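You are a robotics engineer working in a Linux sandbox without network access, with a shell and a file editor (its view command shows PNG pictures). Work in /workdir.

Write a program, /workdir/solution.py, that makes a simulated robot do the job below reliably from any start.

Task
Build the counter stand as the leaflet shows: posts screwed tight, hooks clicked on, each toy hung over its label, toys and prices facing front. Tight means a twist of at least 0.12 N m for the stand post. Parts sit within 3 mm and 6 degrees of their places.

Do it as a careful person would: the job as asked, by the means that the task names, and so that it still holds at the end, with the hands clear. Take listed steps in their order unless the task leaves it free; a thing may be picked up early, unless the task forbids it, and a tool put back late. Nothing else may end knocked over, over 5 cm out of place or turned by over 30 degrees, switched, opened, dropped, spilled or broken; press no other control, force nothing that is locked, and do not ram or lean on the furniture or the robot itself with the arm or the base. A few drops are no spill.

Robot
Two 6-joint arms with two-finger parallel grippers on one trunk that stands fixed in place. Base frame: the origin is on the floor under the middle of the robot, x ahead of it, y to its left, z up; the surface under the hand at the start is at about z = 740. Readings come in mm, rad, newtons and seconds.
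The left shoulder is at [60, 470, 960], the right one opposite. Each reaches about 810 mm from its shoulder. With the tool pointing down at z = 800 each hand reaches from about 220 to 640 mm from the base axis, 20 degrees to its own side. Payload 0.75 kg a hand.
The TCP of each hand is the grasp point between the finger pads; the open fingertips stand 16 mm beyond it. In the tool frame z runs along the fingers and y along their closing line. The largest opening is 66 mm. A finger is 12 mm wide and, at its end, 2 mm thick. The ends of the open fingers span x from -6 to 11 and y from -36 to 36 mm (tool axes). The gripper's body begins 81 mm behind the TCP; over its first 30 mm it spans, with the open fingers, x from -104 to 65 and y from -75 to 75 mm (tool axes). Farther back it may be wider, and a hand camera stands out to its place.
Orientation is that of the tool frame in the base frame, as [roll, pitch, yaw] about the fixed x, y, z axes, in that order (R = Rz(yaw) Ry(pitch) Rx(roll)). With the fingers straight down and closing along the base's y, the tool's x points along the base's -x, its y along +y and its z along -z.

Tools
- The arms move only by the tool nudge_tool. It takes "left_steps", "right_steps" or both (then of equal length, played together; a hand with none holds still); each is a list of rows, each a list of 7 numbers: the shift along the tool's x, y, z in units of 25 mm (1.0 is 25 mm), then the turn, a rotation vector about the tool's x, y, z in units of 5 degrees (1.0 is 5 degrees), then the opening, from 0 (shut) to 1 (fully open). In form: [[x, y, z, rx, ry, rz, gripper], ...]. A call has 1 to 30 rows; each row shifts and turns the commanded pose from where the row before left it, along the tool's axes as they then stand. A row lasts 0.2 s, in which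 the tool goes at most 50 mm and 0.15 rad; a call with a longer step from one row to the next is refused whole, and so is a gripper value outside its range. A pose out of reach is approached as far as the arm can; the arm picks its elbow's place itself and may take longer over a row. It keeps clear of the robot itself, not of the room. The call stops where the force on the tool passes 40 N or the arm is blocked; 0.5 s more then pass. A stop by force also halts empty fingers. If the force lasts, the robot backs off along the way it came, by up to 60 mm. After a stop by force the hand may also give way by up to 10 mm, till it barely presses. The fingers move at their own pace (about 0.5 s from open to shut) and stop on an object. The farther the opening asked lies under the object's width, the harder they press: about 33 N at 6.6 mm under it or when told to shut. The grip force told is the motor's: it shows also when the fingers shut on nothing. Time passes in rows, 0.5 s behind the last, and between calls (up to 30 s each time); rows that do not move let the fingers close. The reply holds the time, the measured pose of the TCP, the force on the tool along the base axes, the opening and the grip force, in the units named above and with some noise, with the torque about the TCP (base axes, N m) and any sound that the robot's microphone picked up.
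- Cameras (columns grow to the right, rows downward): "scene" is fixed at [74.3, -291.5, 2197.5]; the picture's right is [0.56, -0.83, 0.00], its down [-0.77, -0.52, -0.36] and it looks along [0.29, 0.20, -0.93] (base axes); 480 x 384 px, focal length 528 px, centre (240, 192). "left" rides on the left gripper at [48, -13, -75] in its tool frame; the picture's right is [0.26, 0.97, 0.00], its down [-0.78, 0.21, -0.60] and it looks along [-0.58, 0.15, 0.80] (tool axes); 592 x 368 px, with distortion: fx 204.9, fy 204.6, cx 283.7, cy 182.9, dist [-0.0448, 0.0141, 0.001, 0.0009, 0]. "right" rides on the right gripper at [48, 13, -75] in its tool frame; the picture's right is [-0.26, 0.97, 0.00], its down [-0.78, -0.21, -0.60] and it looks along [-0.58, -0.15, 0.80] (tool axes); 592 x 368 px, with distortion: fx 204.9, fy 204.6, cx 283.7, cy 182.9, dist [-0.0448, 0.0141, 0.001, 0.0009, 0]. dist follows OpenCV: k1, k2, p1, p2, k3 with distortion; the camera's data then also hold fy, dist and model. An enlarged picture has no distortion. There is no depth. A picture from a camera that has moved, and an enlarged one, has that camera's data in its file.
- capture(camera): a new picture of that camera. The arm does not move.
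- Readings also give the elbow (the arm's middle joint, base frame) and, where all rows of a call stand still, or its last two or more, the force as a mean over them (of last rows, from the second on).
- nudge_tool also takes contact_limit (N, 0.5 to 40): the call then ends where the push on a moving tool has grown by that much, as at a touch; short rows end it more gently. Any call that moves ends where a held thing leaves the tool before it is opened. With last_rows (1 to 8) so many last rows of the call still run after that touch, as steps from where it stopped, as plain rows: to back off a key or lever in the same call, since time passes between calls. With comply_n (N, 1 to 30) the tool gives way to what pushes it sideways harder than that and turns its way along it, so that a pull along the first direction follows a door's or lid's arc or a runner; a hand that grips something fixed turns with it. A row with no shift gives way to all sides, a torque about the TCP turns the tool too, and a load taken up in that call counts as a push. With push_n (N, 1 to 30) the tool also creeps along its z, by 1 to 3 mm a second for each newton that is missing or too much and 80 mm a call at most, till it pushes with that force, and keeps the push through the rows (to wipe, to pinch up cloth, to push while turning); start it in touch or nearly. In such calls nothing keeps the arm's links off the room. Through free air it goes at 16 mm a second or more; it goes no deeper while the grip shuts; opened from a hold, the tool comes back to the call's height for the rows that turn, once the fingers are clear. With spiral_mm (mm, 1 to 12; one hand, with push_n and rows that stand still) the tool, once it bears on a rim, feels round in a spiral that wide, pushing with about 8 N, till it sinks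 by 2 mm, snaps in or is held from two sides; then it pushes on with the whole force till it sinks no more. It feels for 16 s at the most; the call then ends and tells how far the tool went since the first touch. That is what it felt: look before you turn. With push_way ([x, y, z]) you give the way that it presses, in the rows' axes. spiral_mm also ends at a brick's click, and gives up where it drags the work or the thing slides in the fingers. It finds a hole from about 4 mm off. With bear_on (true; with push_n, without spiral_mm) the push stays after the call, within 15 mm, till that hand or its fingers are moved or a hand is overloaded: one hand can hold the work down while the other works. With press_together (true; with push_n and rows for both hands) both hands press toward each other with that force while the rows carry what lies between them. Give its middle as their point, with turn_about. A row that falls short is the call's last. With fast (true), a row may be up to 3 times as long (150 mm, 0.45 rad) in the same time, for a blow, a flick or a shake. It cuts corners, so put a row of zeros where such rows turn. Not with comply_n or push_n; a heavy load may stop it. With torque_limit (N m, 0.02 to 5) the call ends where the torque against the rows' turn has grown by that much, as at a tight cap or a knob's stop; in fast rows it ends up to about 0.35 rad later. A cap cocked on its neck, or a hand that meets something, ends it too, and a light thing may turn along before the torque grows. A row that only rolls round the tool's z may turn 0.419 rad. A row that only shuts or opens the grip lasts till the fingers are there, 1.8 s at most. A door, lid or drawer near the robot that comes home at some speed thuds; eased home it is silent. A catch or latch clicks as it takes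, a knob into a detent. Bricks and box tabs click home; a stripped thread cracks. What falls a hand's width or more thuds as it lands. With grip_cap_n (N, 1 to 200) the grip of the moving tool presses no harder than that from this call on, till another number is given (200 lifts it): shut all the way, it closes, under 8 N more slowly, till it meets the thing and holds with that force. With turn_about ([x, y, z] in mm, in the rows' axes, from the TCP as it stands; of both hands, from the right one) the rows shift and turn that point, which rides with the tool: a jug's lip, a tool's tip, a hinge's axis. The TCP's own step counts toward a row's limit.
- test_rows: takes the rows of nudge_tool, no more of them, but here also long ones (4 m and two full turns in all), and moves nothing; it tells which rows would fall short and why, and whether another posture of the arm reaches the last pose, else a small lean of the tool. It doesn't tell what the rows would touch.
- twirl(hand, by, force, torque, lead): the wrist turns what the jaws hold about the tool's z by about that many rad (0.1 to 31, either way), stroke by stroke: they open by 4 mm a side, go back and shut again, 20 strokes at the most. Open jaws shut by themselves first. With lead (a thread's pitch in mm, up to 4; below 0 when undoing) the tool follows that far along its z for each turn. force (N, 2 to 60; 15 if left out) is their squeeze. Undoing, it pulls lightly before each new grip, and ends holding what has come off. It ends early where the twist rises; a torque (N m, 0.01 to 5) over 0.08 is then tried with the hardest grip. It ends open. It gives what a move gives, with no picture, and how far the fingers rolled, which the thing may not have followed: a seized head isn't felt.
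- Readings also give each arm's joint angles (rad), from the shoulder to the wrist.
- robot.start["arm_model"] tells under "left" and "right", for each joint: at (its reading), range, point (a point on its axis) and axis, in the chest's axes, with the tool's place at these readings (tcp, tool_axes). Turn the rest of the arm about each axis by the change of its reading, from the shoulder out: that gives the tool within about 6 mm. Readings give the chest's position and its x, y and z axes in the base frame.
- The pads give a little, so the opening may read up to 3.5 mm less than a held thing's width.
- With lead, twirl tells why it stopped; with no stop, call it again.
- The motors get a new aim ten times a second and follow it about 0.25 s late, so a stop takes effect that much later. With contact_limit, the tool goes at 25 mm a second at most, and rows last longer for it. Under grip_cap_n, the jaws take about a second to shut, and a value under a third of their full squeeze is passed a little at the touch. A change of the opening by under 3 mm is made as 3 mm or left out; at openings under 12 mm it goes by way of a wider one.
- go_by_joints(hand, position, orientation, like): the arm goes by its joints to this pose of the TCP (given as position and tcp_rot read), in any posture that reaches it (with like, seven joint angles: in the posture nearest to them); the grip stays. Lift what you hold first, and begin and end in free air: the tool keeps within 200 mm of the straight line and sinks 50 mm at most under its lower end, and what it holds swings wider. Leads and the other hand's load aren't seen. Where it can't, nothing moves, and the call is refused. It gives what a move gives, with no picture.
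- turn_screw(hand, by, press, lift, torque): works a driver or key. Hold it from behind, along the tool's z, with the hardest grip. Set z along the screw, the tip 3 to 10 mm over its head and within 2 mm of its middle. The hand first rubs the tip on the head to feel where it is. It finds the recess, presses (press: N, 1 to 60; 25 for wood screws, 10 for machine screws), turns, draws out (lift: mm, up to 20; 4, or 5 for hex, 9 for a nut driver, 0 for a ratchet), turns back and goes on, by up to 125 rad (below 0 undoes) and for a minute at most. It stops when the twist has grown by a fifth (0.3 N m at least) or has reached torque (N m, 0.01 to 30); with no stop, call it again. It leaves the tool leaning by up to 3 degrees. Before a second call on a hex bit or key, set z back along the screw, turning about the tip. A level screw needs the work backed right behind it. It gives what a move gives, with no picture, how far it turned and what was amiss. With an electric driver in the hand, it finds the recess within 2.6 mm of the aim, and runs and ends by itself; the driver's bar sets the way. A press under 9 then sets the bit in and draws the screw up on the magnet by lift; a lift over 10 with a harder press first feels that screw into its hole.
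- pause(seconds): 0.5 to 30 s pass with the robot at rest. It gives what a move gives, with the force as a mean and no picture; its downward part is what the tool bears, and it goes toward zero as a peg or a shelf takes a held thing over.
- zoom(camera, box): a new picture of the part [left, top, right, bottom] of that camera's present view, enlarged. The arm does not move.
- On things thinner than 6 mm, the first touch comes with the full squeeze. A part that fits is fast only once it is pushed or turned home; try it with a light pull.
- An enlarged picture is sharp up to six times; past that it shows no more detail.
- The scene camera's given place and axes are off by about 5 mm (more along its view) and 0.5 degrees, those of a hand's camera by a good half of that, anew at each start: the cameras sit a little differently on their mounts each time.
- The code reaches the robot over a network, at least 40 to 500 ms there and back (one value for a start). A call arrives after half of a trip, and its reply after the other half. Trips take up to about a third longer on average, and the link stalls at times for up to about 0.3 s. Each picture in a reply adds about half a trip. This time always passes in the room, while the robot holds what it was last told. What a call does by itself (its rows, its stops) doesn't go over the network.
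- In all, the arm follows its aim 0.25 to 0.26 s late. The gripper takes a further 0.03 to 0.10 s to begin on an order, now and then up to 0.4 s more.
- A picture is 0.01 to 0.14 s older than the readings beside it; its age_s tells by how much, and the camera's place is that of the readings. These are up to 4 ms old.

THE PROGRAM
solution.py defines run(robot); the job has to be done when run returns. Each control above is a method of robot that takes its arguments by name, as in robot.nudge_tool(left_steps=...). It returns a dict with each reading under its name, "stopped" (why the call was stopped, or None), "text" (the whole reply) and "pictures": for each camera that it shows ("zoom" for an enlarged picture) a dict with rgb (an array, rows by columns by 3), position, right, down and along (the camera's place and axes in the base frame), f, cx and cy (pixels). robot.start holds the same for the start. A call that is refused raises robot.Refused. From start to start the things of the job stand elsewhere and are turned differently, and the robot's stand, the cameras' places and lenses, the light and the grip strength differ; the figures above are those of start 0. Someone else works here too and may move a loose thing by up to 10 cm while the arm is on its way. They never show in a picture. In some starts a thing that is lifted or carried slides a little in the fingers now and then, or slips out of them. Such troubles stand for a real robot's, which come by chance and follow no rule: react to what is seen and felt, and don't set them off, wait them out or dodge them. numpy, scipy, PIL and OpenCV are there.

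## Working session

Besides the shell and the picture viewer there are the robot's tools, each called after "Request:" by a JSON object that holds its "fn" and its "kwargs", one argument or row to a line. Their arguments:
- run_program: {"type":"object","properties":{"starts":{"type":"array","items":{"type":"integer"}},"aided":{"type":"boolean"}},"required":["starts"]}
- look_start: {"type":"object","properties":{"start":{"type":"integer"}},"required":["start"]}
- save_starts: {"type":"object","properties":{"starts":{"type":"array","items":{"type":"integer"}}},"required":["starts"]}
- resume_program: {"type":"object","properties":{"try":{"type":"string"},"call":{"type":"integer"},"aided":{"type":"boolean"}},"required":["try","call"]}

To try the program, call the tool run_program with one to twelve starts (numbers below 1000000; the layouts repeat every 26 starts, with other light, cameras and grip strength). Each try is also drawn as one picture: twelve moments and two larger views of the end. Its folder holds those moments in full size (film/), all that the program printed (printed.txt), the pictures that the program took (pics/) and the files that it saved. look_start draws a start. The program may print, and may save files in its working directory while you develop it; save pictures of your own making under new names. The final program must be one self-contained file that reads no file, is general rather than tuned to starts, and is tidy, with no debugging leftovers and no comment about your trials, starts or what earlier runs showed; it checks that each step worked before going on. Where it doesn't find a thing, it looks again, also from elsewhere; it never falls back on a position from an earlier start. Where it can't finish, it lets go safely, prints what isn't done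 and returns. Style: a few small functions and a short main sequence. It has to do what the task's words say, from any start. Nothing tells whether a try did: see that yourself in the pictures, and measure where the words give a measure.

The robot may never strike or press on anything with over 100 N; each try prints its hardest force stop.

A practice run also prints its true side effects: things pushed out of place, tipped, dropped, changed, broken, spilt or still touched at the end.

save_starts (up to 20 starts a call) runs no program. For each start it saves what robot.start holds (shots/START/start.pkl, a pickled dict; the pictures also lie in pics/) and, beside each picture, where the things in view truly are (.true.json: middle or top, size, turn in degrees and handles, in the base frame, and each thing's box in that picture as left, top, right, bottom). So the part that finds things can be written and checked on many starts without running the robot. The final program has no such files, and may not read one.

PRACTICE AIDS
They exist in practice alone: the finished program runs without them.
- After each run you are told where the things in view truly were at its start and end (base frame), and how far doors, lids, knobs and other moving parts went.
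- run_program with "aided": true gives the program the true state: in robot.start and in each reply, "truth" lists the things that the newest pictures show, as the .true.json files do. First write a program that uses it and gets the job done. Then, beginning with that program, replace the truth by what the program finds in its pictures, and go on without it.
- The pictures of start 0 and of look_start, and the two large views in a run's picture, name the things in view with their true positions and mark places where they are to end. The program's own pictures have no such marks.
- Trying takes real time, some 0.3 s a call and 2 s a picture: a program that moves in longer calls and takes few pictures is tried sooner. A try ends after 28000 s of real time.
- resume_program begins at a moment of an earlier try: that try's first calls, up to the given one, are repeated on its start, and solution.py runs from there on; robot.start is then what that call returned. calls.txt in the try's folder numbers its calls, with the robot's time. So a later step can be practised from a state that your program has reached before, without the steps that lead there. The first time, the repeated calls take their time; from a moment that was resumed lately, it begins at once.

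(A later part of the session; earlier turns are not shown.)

```bash
cd /workdir && cat src/70* src/80*
```

```text
# ------------------------------------------------------------------------------------------- how parts are handled

BACK = pose(-45 * Z)
MAKESHIFT = 10  # A grip that costs so much serves for picking up only.


def pinches(point, closing, ahead, tilts, width, cost=0.0, depth=8.0):
    """Grips (tool pose, width, cost) whose tips reach `depth` mm past a point, tilted about the closing line."""
    return [(facing(point, apply(pose(turn=tilt * DEG * closing), ahead), side * closing)
             @ pose((-3.5, 0, depth - 15.5)), width, cost) for tilt in tilts for side in both(1)]


def opening_for(width):
    return np.minimum(width + 13, WIDEST)


class Kind:
    """A sort of part: its grips, its `way` into its seat, and the `spots` that meet the seat within `slack`.

    It may be pushed on with `force`, and has jammed if it then still lags by `jam` mm. In picking it up, the hand
    may be askew by one of the angles `skews`, since the part lines itself up as the fingers shut.
    """

    def __init__(self, shape, grips, way, spots, slack=4.5, force=9.0, jam=9.0, skews=(0,)):
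        self.shape, self.balls, self.way, self.spots = shape, shape.balls(9), way, np.array(spots, float)
        self.turns, self.slack, self.force, self.jam, self.skews = shape.turns, slack, force, jam, np.array(skews) * DEG
        tools, widths, costs = (np.array(column) for column in zip(*grips))
        hands = moved(tools @ pose(-Z * [[[0]], [[15]], [[30]]]), hand_balls(opening_for(widths)))
        kept = clearance(hands, [(shape, np.eye(4))]).min(0) > 1.5
        self.grips, self.widths, self.costs = self.turns[:, None] @ tools[kept], widths[kept], costs[kept]

    def cost_of(self, grip):
        """The cost of the listed grip that is nearest to the given one."""
        return self.costs[norm(self.grips[..., :3, 3] - grip[:3, 3], axis=2).min(0).argmin()]

    def handover_costs(self, grip, width):
        """For each grip of a second hand, how near it comes to the hand that has the given grip."""
        giver = [part for back in (0, 20, 45) for part in hand_shapes(grip @ pose(-back * Z), opening_for(width))]
        hands = moved(np.array([self.grips, self.grips @ pose(-25 * Z)]), hand_balls(opening_for(self.widths)))
        gaps = clearance(hands, giver + hand_shapes(grip, width), 16).min(0)
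        return np.where(gaps > 5, 6 - gaps / 8 + self.costs, np.inf)

    def handovers(self):
        return np.array([self.handover_costs(*grip).min(0) for grip in zip(self.grips[0], self.widths)])


class Part(Body):
    """A body that a `step` of the leaflet puts at the pose `seat` of its `host`, where it meets its `mates`."""

    def __init__(self, belief, step, name, kind, host, seat, mates=()):
        super().__init__(belief, name, kind.shape)
        self.kind, self.host, self.seat, self.home, self.other_mates = kind, host, seat, host.home @ seat, mates
        self.spread, self.propped = 4.0, 0.7 if kind.shape is PRICE else 9.0
        self.step, self.done, self.tries, self.turned = step, False, 0, 0.0

    @property
    def mates(self):
        return self.other_mates or [self.host]

    def way(self, run_up=0):
        """The poses by which the part goes into its seat, after one that lies `run_up` mm before them."""
        steps = self.kind.way
        if run_up:
            steps = np.array([pose(run_up * unit(steps[0, :3, 3] - steps[1, :3, 3])) @ steps[0], *steps])
        return self.host.pose @ steps @ self.seat

    def offset(self, goal):
        """How far the spots that meet the seat lie from where they would be in the given pose."""
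        spots = self.kind.spots
        return norm(apply(goal @ self.kind.turns, spots) - apply(self.pose, spots), axis=2).max(1).min()

    def lag(self, step):
        """How far the part is from that stretch of its way which begins at a step."""
        return min(map(self.offset, line(*self.way()[[step, -1]], 2)))

    def take_as_seated(self):
        self.put(self.host, self.seat, scatter(1.5, 80 / self.shape.radius))

    def sits(self, slack):
        seat = self.host.pose @ self.seat
        tilt = norm(seat[:3, 2] - self.pose[:3, 2]) if self.shape is POST else self.shape.mismatch(seat, self.pose)
        note('SITS', self.name, misfit(self))  # DEV
        return self.offset(seat) < slack and tilt < 6 * DEG

    def read_print(self, picture, placed, screens):
        """Adds up how the part looks, for each flip that keeps its outline and each design, and takes the best flip."""
        middle, read = self.shape.middle * Z, {CARD: read_card, PRICE: read_price}.get(self.shape)
        side = unit(inv(placed)[:3, 3] - middle)[1]
        if not read or abs(side) < 0.25 or self.done:
            return
        rgb, shows = face_in(picture, self.shape, placed, screens)
        if shows.mean() < 0.35:
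            return
        scores = np.array([read(rgb[::up, ::up], shows[::up, ::up], front == (side < 0))
                           for up in (1, -1) for front in (True, False)])
        if scores.max() > 0.3:
            looks = self.looks + scores * shows.mean()
            flip = looks.max(1).argmax()
            note('  PRINT', self.name, flip, scores[flip], scores.max(1))  # DEV
            self.looks = looks[np.arange(4) ^ flip]
            self.relabel(pose(middle, np.pi * [0 * X, Z, Y, X][flip]) @ pose(-middle))


def post_grips():
    for z, width, cost in ((50, 20, 0), (120, 20, 1.5), (185, 12, 3)):
        for tilt in (-30, 0, 20, 35, 50, 60):
            yield from pinches(z * Z, Y, X, [tilt], width, cost, 8 + abs(tilt) / 15)
    yield from pinches(13 * Z, Y, X, (30, 36, 39, 42), 28, 4, 6)


def bar_grips():
    for x in (-85, -42, -18, 0, 18, 42, 85):
        yield from pinches((x, -11.75, 12), Y, -Z, (-45, -38, -20, 0, 20, 38, 45), 3.5, abs(x) / 30, 7)
    for x, side in itertools.product((-85, -42, 0, 42, 85), both(1)):
        yield from pinches((x, -11.75, 11), Z, side * Y, (-35, 0, 35), 22, 1 + abs(x) / 60)
    for x, aside in itertools.product(STUDS, (-0.2, 0, 0.2)):
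        yield from pinches((x, 0, 37), unit((1, aside, 0)), -Z, range(-60, 61, 20), 20, MAKESHIFT + 9 * abs(aside), 9)


def header_grips():
    for x in range(-100, 101, 25):
        yield from pinches((x, 0, 48), Y, -Z, (0, 20, 32, 42), 4, abs(x) / 30, 13)


def hook_grips():
    for roll in np.linspace(-112.5, 112.5, 11):
        closing, ahead = apply(pose(turn=roll * DEG * Y), [X, -Z])
        for y in (-30, -56):
            yield from pinches((0, y, 11.8), closing, ahead, (-40, -20, 0, 20, 40), 3, abs(roll) / 100 - y / 60, 6)
    for side in both(1):
        yield from pinches((side * 7, 0, -6), Y, -side * X, range(-60, 61, 20), 10.6, 2, 4)
    yield from pinches((0, -81.3, 22), Y, -Z, (-90, -45, 0, 45, 90), 2.7, 2, 5)
    yield from pinches((0, 0, -6), X, -Z, range(-180, 1, 30), 24, 1, 6)


def card_grips():
    for side in both(1):
        for x, z, tilts, cost in ((26, 47, range(-45, 136, 15), 0), (26, 32, range(45, 136, 15), 0),
                                  (30, -49, range(60, 211, 15), 1), (31, -5, (60, 90, 120), 2)):
            yield from pinches((side * x, 0, z), side * Y, -Z, tilts, 1.6, cost, 7 - 2 * cost)
    yield from pinches((0, 0, -50), Y, Z, (-30, 0, 30), 1.6, 2, 4)
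    yield from pinches((0, -12, -13), X, Y, (-40, 0, 40), 46, 4, 7)


def price_grips():
    for x in (-15, 0, 15):
        yield from pinches((x, 0, 17), Y, -Z, range(-100, 101, 10), 11, abs(x) / 15, 7)
    yield from pinches((0, 0, 17), X, -Z, [*range(-60, 61, 10), *range(90, 271, 30)], 52, 1.5, 3)


def drop_way(*heights):
    return pose(np.outer(heights, Z))


POSTS = Kind(POST, post_grips(), drop_way(17, 2), [(0, 0, 0)], slack=8, jam=7.5)
BARS = Kind(BAR, bar_grips(), drop_way(82, 52, 25, 0), [(x, 0, 0) for x in STUDS])
HEADERS = Kind(HEADER, header_grips(), drop_way(31, 5, 0), [(x, 0, 0) for x in STUDS])
HOOKS = Kind(HOOK, hook_grips(), drop_way(26, 0), [(0, 0, -15)], skews=(0, -15, 15, -30, 30))
PRICES = Kind(PRICE, price_grips(), drop_way(20, -1), [(0, 0, 0)], force=6, jam=11.5, skews=(0, -15, 15, -30, 30))
CARDS = Kind(CARD, card_grips(), pose([(0, -46, 8), (0, -38, 8), (0, -24, 3), (0, 0, 2)]), [(0, 0, 43)],
             force=1.5, skews=(0, -20, 20, -35, 35, -45, 45))
# --------------------------------------------------------------------------------- picking, handing over, setting in

NUDGE = scatter((1.5, 1.5, 0), (0, 0, 0.4))


def pick_costs(world, part, obstacles):
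    """The cost of each grip on a part that lies on the table, by arm, skew, turn and grip, and the tool poses."""
    kind, skews = part.kind, part.kind.skews[:, None, None]
    tips = part.pose @ kind.grips @ pose(8 * Z)
    tools = tips @ pose(turn=skews[..., None] * (X if kind is CARDS else tips[..., 2, :3])) @ pose(-8 * Z)
    steps = [tools @ BACK, tools @ pose(-20 * Z), tools, pose(40 * Z) @ tools]
    costs = np.array([arm.effort(steps, obstacles, opening_for(kind.widths + 16 * abs(skews))) for arm in world.arms])
    return costs + kind.costs + (2 if kind is CARDS else 8) * abs(skews), tools


def seat_costs(arm, part, grips, widths, least=0.8):
    """The cost of setting a part into its seat with each of some grips."""
    tools, obstacles = [step @ grips for step in part.way(25)], arm.world.obstacles(part)
    return arm.effort(tools + [tools[-1] @ BACK], obstacles, opening_for(widths), least)


def costs_to_go(world, part):
    """For each arm and grip, the least cost of getting the part into its seat, by handovers if need be."""
    kind = part.kind
    costs = np.array([seat_costs(arm, part, kind.grips, kind.widths).min(0) for arm in world.arms])
    costs += np.where(kind.costs < MAKESHIFT, kind.costs, np.inf)
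    for _ in range(3):
        costs = np.minimum(costs, (kind.handovers + costs[::-1, None]).min(2))
    return costs


def reach_for(arm, body, grip, opening):
    """Brings the open fingers round a body, looking on the way whether it is still there."""
    world = arm.world
    arm.open_to(opening)
    arm.travel(arm.solve(body.pose @ grip @ BACK))
    body.loosen(NUDGE, pose(body.middle))
    for back in (45, 18):
        arm.settle(body.pose @ grip @ pose(-back * Z), within=back / 12)
        seen = world.look(arm.camera, (body.pose @ grip)[:3, 3], 75, body)[0] or world.glimpse(body)
        if not seen and body is not arm.other.held:
            body.known = False
            raise Mishap(f"the {body.name} is not where it was")
    arm.settle(body.pose @ grip, within=1.8)


def close_on(arm, part, grip, width):
    arm.grip(0)
    note('GRIP', part.name, width, arm.width, arm.squeeze)  # DEV
    if not 0.9 * width - 2 < arm.width < width + 7:
        part.known = part is arm.other.held
        let_go(arm, width)
        raise Mishap(f"the fingers missed the {part.name}")
    part.put(arm.tool, inv(grip), scatter((2.5, 1, 2.5), (3, 4, 3)), arm.tool.pose)
    arm.held = part


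def let_go(arm, width=0):
    arm.held = None
    arm.grip(opening_for(max(width, arm.width + 1)))
    arm.glide(arm.tool.pose @ BACK, free=False)


def lift(arm, part):
    """Takes a part clear: back out of its seat, out from under what leans on it, or else straight up."""
    world = arm.world
    others = [(other.shape, other.pose) for other in world.parts if other.known and other is not part]
    if part.lag(0) < 20:
        for step in part.way(10)[-2::-1]:
            if part.lag(-1) < norm((step - part.way()[-1])[:3, 3]):
                arm.glide(pose((step - part.pose)[:3, 3]) @ arm.tool.pose, 8, free=False)
        return
    if clearance(moved(drop_way(12, 18, 24, 30) @ part.pose, part.kind.balls), others).min() < -2:
        shifts = np.linspace(0.2, 1, 9)[:, None, None] * (75 * compass(16) + 10 * Z)
        gaps = clearance(moved(pose(shifts) @ part.pose, part.kind.balls), world.things(part), 10)
        costs = arm.effort(pose(shifts) @ arm.tool.pose, arm.obstacles(), arm.width) - gaps.sum(0)
        note('PULL', costs)  # DEV
        if costs.min() < np.inf:
            arm.glide(pose(shifts[-1, costs.argmin()]) @ arm.tool.pose, 8, free=False)
    arm.glide(pose(40 * Z) @ arm.tool.pose, free=False)


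def pick(world, part, later):
    """Picks a part up, minding what each arm and grip will cost `later`. Returns the arm."""
    kind, (costs, tools) = part.kind, pick_costs(world, part, world.obstacles())
    costs += np.broadcast_to(later, (2, len(kind.widths)))[:, None, None]
    side, skew, turn, grip = np.unravel_index((costs + part.tries * RANDOM.random(costs.shape)).argmin(), costs.shape)
    note('PICK', part.name, side, skew, turn, grip, costs.min().round(1), np.isfinite(costs).sum(), kind.grips[0, grip, :3, 3], kind.grips[0, grip, :3, 2])  # DEV
    if costs.min() == np.inf:
        raise NoWay(f"no hand gets at the {part.name}")
    arm, angle, width = world.arms[side], kind.skews[skew], kind.widths[grip]
    arm.other.park()
    reach_for(arm, part, inv(part.pose) @ tools[skew, turn, grip], opening_for(width + 16 * abs(angle)))
    if angle and kind is CARDS:
        arm.glide(arm.tool.pose @ pose(50 * abs(angle) * np.sign(arm.tool.pose[2, 1]) * Y))
    close_on(arm, part, kind.grips[turn, grip], width)
    lift(arm, part)
    return arm


def meeting(giver, part, grip, width):
    """The giver's joint angles at which the other hand best takes the part with this grip, and the cost."""
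    taker, count = giver.other, 2500
    places = RANDOM.uniform((300, -160, 860), (520, 160, 1120), (count, 3))
    gives = facing(places, RANDOM.normal((0.3, -giver.sign, -0.3), 0.6, (count, 3)), RANDOM.normal(0, 1, (count, 3)))
    takes = gives @ part.local @ grip
    ease = np.minimum(leeway(giver.solve(gives)), leeway(taker.solve(takes)))
    gives, takes = (tools[np.argsort(-ease)[:250]] for tools in (gives, takes))
    obstacles = giver.world.obstacles(part)
    costs = giver.effort([gives, gives @ BACK], obstacles, giver.width, 22) + gives[:, 2, 3] / 100
    costs += taker.effort([takes, takes @ BACK], obstacles, width, 22)
    costs += np.where(clearance(moved(gives, giver.load()), obstacles) > 22, 0, np.inf)
    costs += norm(giver.solve(gives) - giver.joints, axis=1) / 4
    return giver.solve(gives[costs.argmin()]), costs.min()


def hand_over(giver, part):
    world, taker, kind = giver.world, giver.other, part.kind
    costs = kind.handover_costs(inv(part.local), giver.width) + costs_to_go(world, part)[world.arms.index(taker)]
    options = []
    for turn, grip in zip(*np.unravel_index(np.argsort(costs, axis=None)[:12], costs.shape)):
        joints, cost = meeting(giver, part, kind.grips[turn, grip], kind.widths[grip])
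        options.append((cost + costs[turn, grip], joints, kind.grips[turn, grip], kind.widths[grip]))
    cost, joints, grip, width = min(options, key=lambda option: option[0])
    note('HANDOVER', part.name, costs.min().round(1), np.array([o[0] for o in options]).round(), grip[:3, 3], grip[:3, 2])  # DEV
    if cost == np.inf:
        raise NoWay(f"the {part.name} cannot be handed over")
    taker.park()
    giver.travel(joints)
    _, closing, ahead, place = (part.pose @ grip)[:3].T
    examine(giver, part, [part.middle], closing * np.sign(closing @ (taker.tool.pose[:3, 3] - place)) - ahead)
    reach_for(taker, part, grip, opening_for(width))
    close_on(taker, part, inv(part.pose) @ taker.tool.pose, width)
    let_go(giver)
    return taker


def examine(arm, part, spots, way, tools=()):
    """Measures how a part lies in the fingers, from where the other hand is not in the way of some tool poses."""
    world, kept_free = arm.world, [shape for tool in tools for shape in arm.shapes(arm.solve(tool))]
    for looseness in (1, 3, 9):
        part.loosen(looseness * scatter((3, 0.3, 3), (1, 6, 1)), arm.tool.pose)
        world.view(arm.other, np.array(spots), way, 120 + part.shape.radius, kept_free)
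        if any([world.look(hand.camera, part.middle, part.shape.radius + 25, part)[0] for hand in (arm.other, arm)]):
            return
        way = unit(way) + RANDOM.normal(0, 0.5, 3)
    put_down(arm, part)
    raise Mishap(f"the {part.name} does not show in the fingers")


def put_down(arm, part, reserved=()):
    """Lays a part on a free spot of the table, as nearly as may be in a way that it can rest."""
    world, count = arm.world, 4000
    tilts = RANDOM.normal(0, (1, 1, 0), (count, 3)) * RANDOM.uniform(-0.5, 1, (count, 1)).clip(0)
    places = pose(RANDOM.uniform((270, -520, 0), (750, 620, 0), (count, 3)), RANDOM.uniform(0, 7, (count, 1)) * Z)
    rests = RANDOM.integers(min(len(part.shape.rests), 2 if part.kind is CARDS else 3), size=count)
    places = places @ pose(turn=tilts) @ part.shape.rests[rests]
    places[:, 2, 3] += world.base.pose[2, 3] + 1 - apply(places, np.vstack(part.shape.ends))[..., 2].min(1)
    things, tools = [*world.things(part), *world.stand_to_be(world.base.pose), *reserved], places @ inv(part.local)
    costs = arm.effort([pose(50 * Z) @ tools, tools, tools @ BACK], world.obstacles(part) + things, WIDEST, 0)
    order = np.argsort(costs + 10 * norm(tilts, axis=1))[:600]
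    gaps = clearance(moved(places[order], part.kind.balls[::2]), things + FURNITURE[1:] + world.brinks, 45)
    costs = (costs + 10 * norm(tilts, axis=1) + 3 * rests)[order] + np.where(gaps > 5, -gaps / 3, np.inf)
    if costs.min() == np.inf:
        raise NoWay(f"there is no room to put the {part.name} down")
    arm.other.park()
    arm.travel(arm.solve(pose(50 * Z) @ tools[order[costs.argmin()]]))
    arm.glide(tools[order[costs.argmin()]], 6, free=False)
    part.hang_on(None)
    let_go(arm)
    part.loosen(scatter(3, 2), pose(part.middle))
    part.known = world.glimpse(part)


def carry_to_seat(arm, part):
    """Brings a held part before its seat, by handovers if need be. Returns the arm that then holds it."""
    world, turns = arm.world, part.kind.turns
    for _ in range(6):
        costs = seat_costs(arm, part, turns @ inv(part.local), arm.width, -1)
        note('SEAT', costs.min().round(1))  # DEV
        if costs.min() == np.inf or part.kind.cost_of(inv(part.local)) >= MAKESHIFT:
            arm = hand_over(arm, part)
            continue
        part.relabel(inv(turns[costs.argmin()]))
        arm.other.park()
        arm.travel(arm.solve(part.way(25)[0] @ inv(part.local)))
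        tools, front = part.way() @ inv(part.local), [0, -0.7 * arm.sign, 0.4] - world.base.pose[:3, 1]
        examine(arm, part, apply(part.way()[0], part.kind.spots), front, [tools[0], tools[-1], tools[-1] @ BACK])
        if seat_costs(arm, part, inv(part.local)[None], arm.width, -1) < np.inf:
            return arm
    raise Mishap(f"no grip gets the {part.name} to its seat")


def line_up(arm, part):
    """Brings a held part, by sight, to where its way into the seat begins."""
    world, spots = arm.world, part.kind.spots
    world.base.loosen(NUDGE)
    if not world.glimpse(world.base):
        raise Mishap("the base is not where it was")
    for cameras in ([arm.other.camera, world.scene], [arm.other.camera, arm.camera, world.scene]):
        for spot, camera in itertools.product(apply(part.way()[0], spots), cameras):
            world.look(camera, spot, 70, part, *part.mates)
        arm.settle(part.way()[0] @ inv(part.local), apply(part.local, spots))


def lag_at(arm, part, step):
    """Looks how far a held part lags behind a step of its way."""
    part.loosen(scatter((3, 0.3, 3), (1, 3, 1)), arm.tool.pose)
    arm.world.base.loosen(NUDGE / 4)
    for camera in (arm.other.camera, arm.camera):
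        arm.world.look(camera, part.middle, part.shape.radius + 25, part, *part.mates)
    note('STEP', step, misfit(part), arm.force)  # DEV
    return part.lag(step)


def slide_in(arm, part):
    """Slides a part home. Where it sticks, it is coaxed on by pushing and wiggling."""
    kind = part.kind
    for step, ahead in enumerate(unit(np.diff(part.way()[:, :3, 3], axis=0)), 1):
        arm.glide(part.way()[step] @ inv(part.local), 5, free=False)
        forces = [kind.force, kind.force / 2]
        while (lag := lag_at(arm, part, step)) > kind.jam / 2 and forces:
            arm.press(forces.pop() * ahead, apply(part.pose, kind.spots.mean(0)), 2)
        if lag > kind.jam:
            return


def leave_in_seat(arm, part):
    """Lets go of a part that is in far enough to drop home, and else takes it back out. Returns whether it was in."""
    if part.lag(-1 if part.kind is CARDS else 1) > part.kind.jam:
        lift(arm, part)
        return False
    part.take_as_seated()
    let_go(arm)
    return True


def set_in(arm, part):
    for _ in range(3):
        line_up(arm, part)
        slide_in(arm, part)
        if leave_in_seat(arm, part):
            return
    raise Mishap(f"the {part.name} jams")


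def looks_seated(world, part, slack):
    """Looks, from several sides if need be, whether a part sits in its seat. None if it does not show at all."""
    radius, verdict = part.shape.radius, None
    for way in (None, (0.5, -1, 0.5), (-0.5, -1, 0.7), (0, -1, 0.3)):
        part.loosen(scatter(2, 100 / radius), pose(part.middle))
        world.base.loosen(NUDGE)
        if way:
            arm = world.free_arm(part.middle)
            arm.other.park()
            world.view(arm, part.middle, world.base.pose[:3, :3] @ way, 140 + radius)
        seen = [world.look(arm.camera, part.middle, radius + 40, *part.mates, part)[-1] for arm in world.arms
                if arm.camera.covers(part.middle) and norm(arm.camera.pose[:3, 3] - part.middle) < 300 + radius]
        if any(seen) and (verdict := part.sits(slack)):
            break
    return verdict


def check_seated(world, part):
    if not (verdict := looks_seated(world, part, part.kind.slack)):
        part.hang_on(None)
        part.known, part.done = verdict is not None, False
        raise Mishap(f"the {part.name} does not sit in its seat")


def recover(arm, dropped):
    """After a mishap, frees a hand from the stand, and notes it if the part that it held is gone."""
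    if part := arm.held:
        at_seat = part.lag(0) < 15
        if dropped or arm.width < 0.9 * part.kind.widths.min() - 2:
            part.hang_on(None)
            arm.held, part.known = None, at_seat
            if at_seat:
                part.take_as_seated()
        elif at_seat:
            leave_in_seat(arm, part)


def attempt(world, step, *arguments):
    """Whether a step worked. If not, the empty hands draw back and what may have moved is no longer trusted."""
    try:
        step(world, *arguments)
        return True
    except (Mishap, ValueError, IndexError, cv2.error) as mishap:
        print("Mishap:", mishap)
        if not isinstance(mishap, Mishap): note('CRASH', traceback.format_exc())  # DEV
        dropped = "left the tool" in str(mishap)
        note('MISHAP', mishap, [arm.width for arm in world.arms])  # DEV
    for arm in world.arms:
        with contextlib.suppress(Mishap):
            recover(arm, dropped)
    for arm in 2 * sorted(world.arms, key=lambda arm: arm.held is not None):
        with contextlib.suppress(Mishap):
            arm.park()
    with contextlib.suppress(Mishap):
        locate(world, world.base)
    return False
```

```bash
cd /workdir && cat src/85* src/87* src/90*
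```

```text
# ------------------------------------------------------------------------------------------- screwing and clicking

THREAD = 3 * 2 * np.pi
BIT = 6 * DEG
SHAFT, FOOT = 20, 28
OPENINGS = {SHAFT: 33, FOOT: 37}


def longest_swing(arm, post, width):
    """Tool poses, given from the base, of the longest clockwise swing round a post where it is so wide."""
    orbit = post.seat @ pose(turn=-np.arange(120)[:, None, None] * BIT * Z) @ POSTS.grips[0, POSTS.widths == width]
    tools, obstacles = post.host.pose @ orbit, arm.world.obstacles(post)
    fine = arm.effort([tools[:-1], tools[1:], tools[1:] @ BACK], obstacles, OPENINGS[width], 1.5) < np.inf
    runs = np.array(list(itertools.accumulate(fine, lambda run, good: (run + 1) * good, initial=0 * fine[0])))
    end, grip = np.unravel_index(runs.argmax(), runs.shape)
    return orbit[end + 1 - runs.max():end + 1, grip][:36]


def reach_round(world, post, width):
    """Brings the hand that can swing the farthest round a post. Returns its arm and the swing."""
    arm, swing = max(((arm, longest_swing(arm, post, width)) for arm in world.arms), key=lambda pair: len(pair[1]))
    note('SWING', width, len(swing), arm.side, swing[:1, 2, 3].round(), round(turn_of(post.pose)[2] / DEG))  # DEV
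    if len(swing) < 3:
        raise NoWay("no hand has room to turn the post")
    arm.other.park()
    reach_for(arm, world.base, swing[0], OPENINGS[width])
    return arm, swing


def stroke(arm, post, swing, width):
    """Grips a post, turns it through a swing and goes back. Returns the width, twist and squeeze at the far end."""
    base = post.host
    arm.settle(base.pose @ swing[0], within=1.8)
    arm.grip(0)
    arm.follow(np.vstack([arm.goal, arm.solve(base.pose @ swing[1:])]), 25, free=False)
    felt = arm.width, arm.moment[2], arm.squeeze
    note('FELT', round(post.turned / DEG), *felt)  # DEV
    arm.grip(OPENINGS[width])
    base.loosen(4 * NUDGE, post.pose)
    arm.world.glimpse(base)
    arm.follow(np.vstack([arm.joints, arm.solve(base.pose @ swing[-2::-1])]), free=False)
    return felt


def tighten(arm, post, swing, width):
    """Makes short strokes till the fingers are felt to slip on the post. Returns how hard they squeezed."""
    middle, felt = max(len(swing) // 2 - 2, 0), np.zeros((0, 3))
    arm.follow(np.vstack([arm.joints, arm.solve(post.host.pose @ swing[:middle + 1])]), free=False)
    for _ in range(20):
        felt = np.vstack([felt, stroke(arm, post, swing[middle:middle + 4], width)])
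        felt = felt[felt[:, 0] > width - 1.8]
        if len(felt) >= 7 and felt[-5:, 1].mean() > 0.07:
            break
    arm.glide(arm.tool.pose @ BACK, free=False)
    if len(felt) < 7:
        raise Mishap("the fingers lose the post")
    return felt[:, 2].mean()


def screw_tight(world, post):
    """Screws a post down by its shaft. Weak fingers slip there too soon, so they finish at its wider foot."""
    arm, swing = reach_round(world, post, SHAFT)
    for _ in range(int((THREAD - post.turned) / BIT / (len(swing) - 1)) + 4):
        if post.turned < THREAD and stroke(arm, post, swing, SHAFT)[0] > 0.6 * SHAFT:
            post.turned += (len(swing) - 1) * BIT
    if tighten(arm, post, swing, SHAFT) < 24:
        try:
            arm, swing = reach_round(world, post, FOOT)
            tighten(arm, post, swing, FOOT)
        except NoWay:
            print("No hand gets at the foot of a post, so it may not be quite tight.")
    if post.turned < THREAD or not looks_seated(world, post, 2.6):
        post.turned = min(post.turned, THREAD / 3)
        raise Mishap("the post is not down on the base")


def click_on(world, hook):
    """Pushes a hook's clip straight down with the shut fingertips, till it is heard to snap."""
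    leans = pose(turn=box(*2 * [np.arange(-45, 46, 15) * DEG], [0]))[:, None]
    ways = np.vstack(pose(3 * Z) @ leans @ facing(0 * Z, -Z, compass(4)) @ pose((-3.5, 0, -15.5)))
    tools = hook.pose @ ways
    costs = np.array([arm.effort(drop_way(40, 7)[:, None] @ tools, world.obstacles(), 0)
                      for arm in world.arms]) + 8 * tools[:, 2, 2]
    if costs.min() == np.inf:
        raise NoWay("no hand gets at the hook's clip")
    side, way = np.unravel_index(costs.argmin(), costs.shape)
    arm, way = world.arms[side], ways[way]
    arm.other.park()
    arm.grip(0)
    arm.travel(arm.solve(pose(40 * Z) @ hook.pose @ way))
    for force in (17, 22, 27):
        arm.settle(pose(10 * Z) @ hook.pose @ way, within=2)
        world.look(arm.camera, hook.pose[:3, 3], 70, hook.host, hook)
        arm.settle(pose(6 * Z) @ hook.pose @ way)
        arm.glide(pose(-2 * Z) @ hook.pose @ way, 5, free=False)
        arm.press(-force * Z, hook.pose[:3, 3], 0.7)
        note('PUSH', force, arm.force, 'snap' in world.heard)  # DEV
        arm.glide(pose(40 * Z) @ hook.pose @ way, free=False)
        if "snap" in world.heard:
            return
    raise Mishap("the hook does not click on")


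# ----------------------------------------------------------------------------------- making room, moving the base

def pull_of(stud, shift):
    """How the base, which rubs on the table, moves when it is pulled a little way by a stud."""
    turn = np.cross(stud, shift) / (stud @ stud + 170 ** 2)
    return screw(np.r_[shift - np.cross(turn, stud), turn])


HANDLES = box(STUDS, [42], [0])
PULLS = np.array([pull_of(stud, 25 * way) for way in compass(16) for stud in HANDLES])
RIM = Shape([box(both(192), both(68), (0, 4))]).balls(14) + [0, 0, 4, 0]
WRISTS_AT_HEADER = box(both(174), [42], [411])


def reach_to(bases, points):
    """How far points of the base are from the nearer shoulder."""
    return norm(apply(bases, points)[..., None, :] - SHOULDERS, axis=-1).min(-1)


def bad_for_posts(bases):
    """How far, in mm, poses of the base are from facing the robot with both studs in easy reach."""
    turn = np.arctan2(bases[..., 1, 1], bases[..., 0, 1])
    excess = [170 * abs(turn) - 35, 460 - bases[..., 0, 3], reach_to(bases, HANDLES).max(-1) - 700]
    return norm(np.maximum(excess, 0), axis=0)


def bad_for_header(bases):
    return 3 * np.maximum(reach_to(bases, WRISTS_AT_HEADER).min(-1) - 565, 0)


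def awkwardness(bases):
    return np.hypot(bad_for_posts(bases), bad_for_header(bases))


def set_aside(world, part, reserved=()):
    note('ASIDE', part.name, part.middle)  # DEV
    put_down(pick(world, part, 0), part, reserved)
    locate(world, part)


def make_room(world, bases):
    """Sets aside the parts that the base would meet in these poses, and those that the stand would bar off."""
    reserved = [*((BASE, base) for base in bases), *world.stand_to_be(bases[-1])]
    fixtures = world.obstacles(world.base, *world.parts)
    for part in sorted(world.loose_parts, key=lambda part: -part.middle[2]):
        gap = clearance(moved(part.pose, part.kind.balls), reserved)
        costs = pick_costs(world, part, [(part.shape, part.pose), *fixtures, *world.stand_to_be(bases[-1], part)])[0]
        if gap < 3 and len(bases) > 1 or costs.min() > 9 + pick_costs(world, part, fixtures)[0].min():
            attempt(world, set_aside, part, reserved)


def plan_tow(world, barred):
    """A row of PULLS that takes the base to a handier place, past the racks and by few loose parts.

    No pull begins near one of the `barred` places.
    """
    fixtures, loose = world.obstacles(world.base, *world.parts)[1:], [(part.shape, part.pose) for part in world.loose_parts]
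    bases, costs, plans, cheapest = world.base.pose[None], np.zeros(1), np.zeros((1, 0), "i1"), np.full(128 ** 3, np.inf)
    best, tight = (awkwardness(bases)[0] - 15, []), min(clearance(moved(bases[0], RIM), fixtures) - 1, 0)
    while len(bases):
        old, pull = np.divmod(np.arange(len(bases) * len(PULLS)), len(PULLS))
        before, bases, plans = bases[old], bases[old] @ PULLS[pull], np.c_[plans[old], pull.astype("i1")]
        reach = reach_to(np.array([before, bases]), HANDLES).max(0)
        for place in barred:
            reach[norm(apply(before, HANDLES) - place, axis=2) < 40] = np.inf
        reach = reach[np.arange(len(pull)), pull % 2]
        costs = costs[old] + 1 + 3 * (plans[:, -2:].sum(1) % 2) + np.interp(reach, (700, 770, 771), (0, 3, 999))
        cells = np.c_[bases[:, :2, 3] / 11, np.arctan2(bases[:, 0, 0], bases[:, 1, 0]) / 0.06].round().astype(int)
        cells, order = cells % 128 @ 128 ** np.arange(3), np.argsort(costs)
        kept = order[np.unique(cells[order], return_index=True)[1]]
        kept = kept[costs[kept] < np.minimum(cheapest[cells[kept]] - 10, best[0])]
        kept = kept[np.argsort(costs[kept] + awkwardness(bases[kept]) / 4)[:1000]]
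        if not len(kept):
            break
        cheapest[cells[kept]], bases, plans = costs[kept], bases[kept], plans[kept]
        hard, soft = (clearance(moved(bases, RIM), things) for things in (fixtures, loose))
        costs = costs[kept] + 10 * np.exp(-hard.clip(0) / 5) + 999 * (hard < tight) + 6 * np.exp(-soft.clip(0) / 5)
        totals = costs + awkwardness(bases) + 10 * np.exp(-np.minimum(hard, soft).clip(0) / 15)
        best = min(best, (totals.min(), plans[totals.argmin()].tolist()))
    return best[1]


def towed(base, pulls):
    return np.array(list(itertools.accumulate(PULLS[pulls], np.matmul, initial=base.pose)))


def tow(world, pulls):
    """Takes the base by a stud, or by the post on it, and makes the first few of some pulls."""
    base, post = world.base, world.parts[pulls[0] % 2]
    pulls = list(itertools.takewhile(lambda pull: pull % 2 == pulls[0] % 2, pulls[:4]))
    places = apply(towed(base, pulls), post.seat[:3, 3])
    height, width, tilts = (50, 20, (20, 35, 50)) if post.done else (8, 8, (30, 36, 45, 60, 75, 90))
    grips = np.array([grip for grip, _, _ in pinches(height * Z, Y, X, tilts, width, depth=width / 2 + 1)])
    grips = np.vstack(post.seat @ POST.turns[:, None] @ grips)
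    tools, opening = pose(places - places[0])[:, None] @ base.pose @ grips, opening_for(width + 4)
    costs = np.array([[arm.effort([tools[0] @ BACK, *tools[:count + 1], tools[count] @ BACK], world.obstacles(*world.stand), opening, 4)
                       + arm.effort([tools[0] @ BACK, tools[0]], world.obstacles(base, post), opening, 4) - 2 * count
                       for count in range(1, len(tools))] for arm in world.arms]) + 3 * grips[:, 2, 2]
    note('TOW', pulls, costs.min().round(1), base.pose[:2, 3], round(turn_of(base.pose)[2] / DEG))  # DEV
    if costs.min() == np.inf:
        raise NoWay("no hand gets at the base")
    side, last, grip = np.unravel_index(costs.argmin(), costs.shape)
    arm = world.arms[side]
    arm.other.park()
    reach_for(arm, base, grips[grip], opening)
    arm.grip(0)
    for pull, shift in zip(pulls[:last + 1], np.diff(places, axis=0)):
        if arm.width > width - 3.5:
            arm.glide(pose(shift) @ arm.poses(arm.goal)[6], 8, free=False)
            base.relabel(PULLS[pull])
            base.loosen(scatter((2, 2, 0), (0, 0, 1.5)), base.pose @ post.seat)
    let_go(arm, width)
    locate(world, base)


def place_base(world):
    """Tows the base to a handier place, as far as there is room."""
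    barred = []
    for _ in range(30):
        if not (pulls := plan_tow(world, barred)):
            return
        make_room(world, towed(world.base, pulls))
        if not any(attempt(world, tow, pulls) for _ in range(2)):
            barred.append(apply(world.base.pose, HANDLES[pulls[0] % 2]))
# --------------------------------------------------------------------------------------------------------- the job

PATIENCE = 7


def lay_out(world):
    """Lists the things on the table, each part with its seat."""
    part = functools.partial(Part, world.belief)
    base = world.base = Body(world.belief, "base", BASE)
    posts = [part(2, "post", POSTS, base, pose((x, 42, 12))) for x in STUDS]
    bar = part(3, "bar", BARS, base, pose((0, 42, 154)), posts)
    hooks = [part(4, "hook", HOOKS, bar, pose((x, -11.75, 22), 1.5 * DEG * X)) for x in SLOTS]
    hanging = pose((0, -38, -13), 6 * DEG * X) @ pose(-47 * Z)
    cards = [part(step, "toy card", CARDS, hook, hanging) for step, hook in zip((5, 5, 6, 6), hooks)]
    prices = [part(7, "price holder", PRICES, hook, pose((0, -81.35, 13.2))) for hook in hooks]
    header = part(8, "header", HEADERS, base, pose((0, 42, 208)), [*posts, bar])
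    leaflet, *racks = Body(world.belief, "leaflet", LEAFLET), *(Body(world.belief, "rack", rack) for rack in RACKS)
    world.parts = [*posts, bar, *hooks, *cards, *prices, header]
    world.bodies = [base, leaflet, header, bar, *racks, *posts, *cards, *prices, *hooks]


def explore(world):
    world.wanted.update(world.bodies)
    for arm in world.arms:
        with contextlib.suppress(NoWay):
            arm.glide(pose(max(1100 - arm.tool.pose[2, 3], 20) * Z) @ arm.tool.pose, free=False)
    locate(world, world.base)
    calibrate(world, 430, [(-0.3, 0.4, 1), (-0.7, 0.1, 1), (-0.3, 0.8, 1)])
    find(world, [body for body in world.bodies if not body.known])


def next_part(world):
    """The part whose turn it is. Each card is first given to the hook over its label."""
    hooks, cards = ([part for part in world.parts if part.kind is kind] for kind in (HOOKS, CARDS))
    looks = [card.looks[0] * np.ones(len(hooks)) for card in cards]
    for card, slot in zip(cards, linear_sum_assignment(looks, maximize=True)[1]):
        card.host, card.step = hooks[slot], 5 + slot // 2
    return min((part for part in world.parts if not part.done), default=None, key=lambda part: (
        not world.holder(part), part.step, part.tries // 2, world.bodies.index(part.host)))


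def install(world, part):
    """Gets a part from wherever it is into its seat, and fastens it."""
    if part.parent is not part.host:
        if not part.known:
            locate(world, part)
        arm = carry_to_seat(world.holder(part) or pick(world, part, costs_to_go(world, part)), part)
        world.heard = ""
        set_in(arm, part)
    if not part.turned:
        check_seated(world, part)
    if part.kind is POSTS:
        screw_tight(world, part)
    if part.kind is HOOKS:
        click_on(world, part)
    part.put(part.host, part.seat, scatter((1, 0.3, 0.3), (1.5, 1, 1)) if part.kind is HOOKS else scatter(0.2, 0.15))
    part.done = True


def withdraw(world):
    """Empties the hands and takes them away from the table."""
    for arm in world.arms:
        if arm.held:
            put_down(arm, arm.held)
        arm.park()


def assemble(world, last_step):
    """Whether all parts up to a step of the leaflet could be put on."""
    while (part := next_part(world)) and part.step <= last_step:
        if part.tries == PATIENCE:
            return False
        checkpoint(world, str(DBG.n)); note('INSTALL', part.name, world.parts.index(part), part.tries)  # DEV
        if attempt(world, install, part):
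            continue
        part.tries += 1
        neighbours = sorted(set(world.loose_parts) - {part}, key=lambda other: norm(other.middle - part.middle))
        if part.tries == 4:
            attempt(world, withdraw)
        elif part in world.loose_parts and part.tries in (3, 5) and neighbours and norm(neighbours[0].middle - part.middle) < 130:
            attempt(world, set_aside, neighbours[0])
    return True


def build(world):
    if bad_for_posts(world.base.pose) > 45:
        place_base(world)
    attempt(world, calibrate, 240, [(-1, 0.2, 1), (-0.6, 1, 0.6), (-1, -0.3, 0.5), (0, 0, 1), (-1, 0.5, 0.4)])
    make_room(world, [world.base.pose])
    if assemble(world, 7) and bad_for_header(world.base.pose) > 60:
        place_base(world)
    assemble(world, 8)
    for part in [part for part in world.parts if part.done and part.kind in (CARDS, PRICES)]:
        attempt(world, check_seated, part)
    assemble(world, 8)


def run(robot):
    world = World(robot)
    lay_out(world)
    if any(attempt(world, explore) for _ in range(3)):
        checkpoint(world, 'seen'); report(world)  # DEV
        build(world)
    any(attempt(world, withdraw) for _ in range(3))
    missing = [part.name for part in world.parts if not part.done]
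    print("Not done: " + ", ".join(missing) if missing else "The stand is built.")
```

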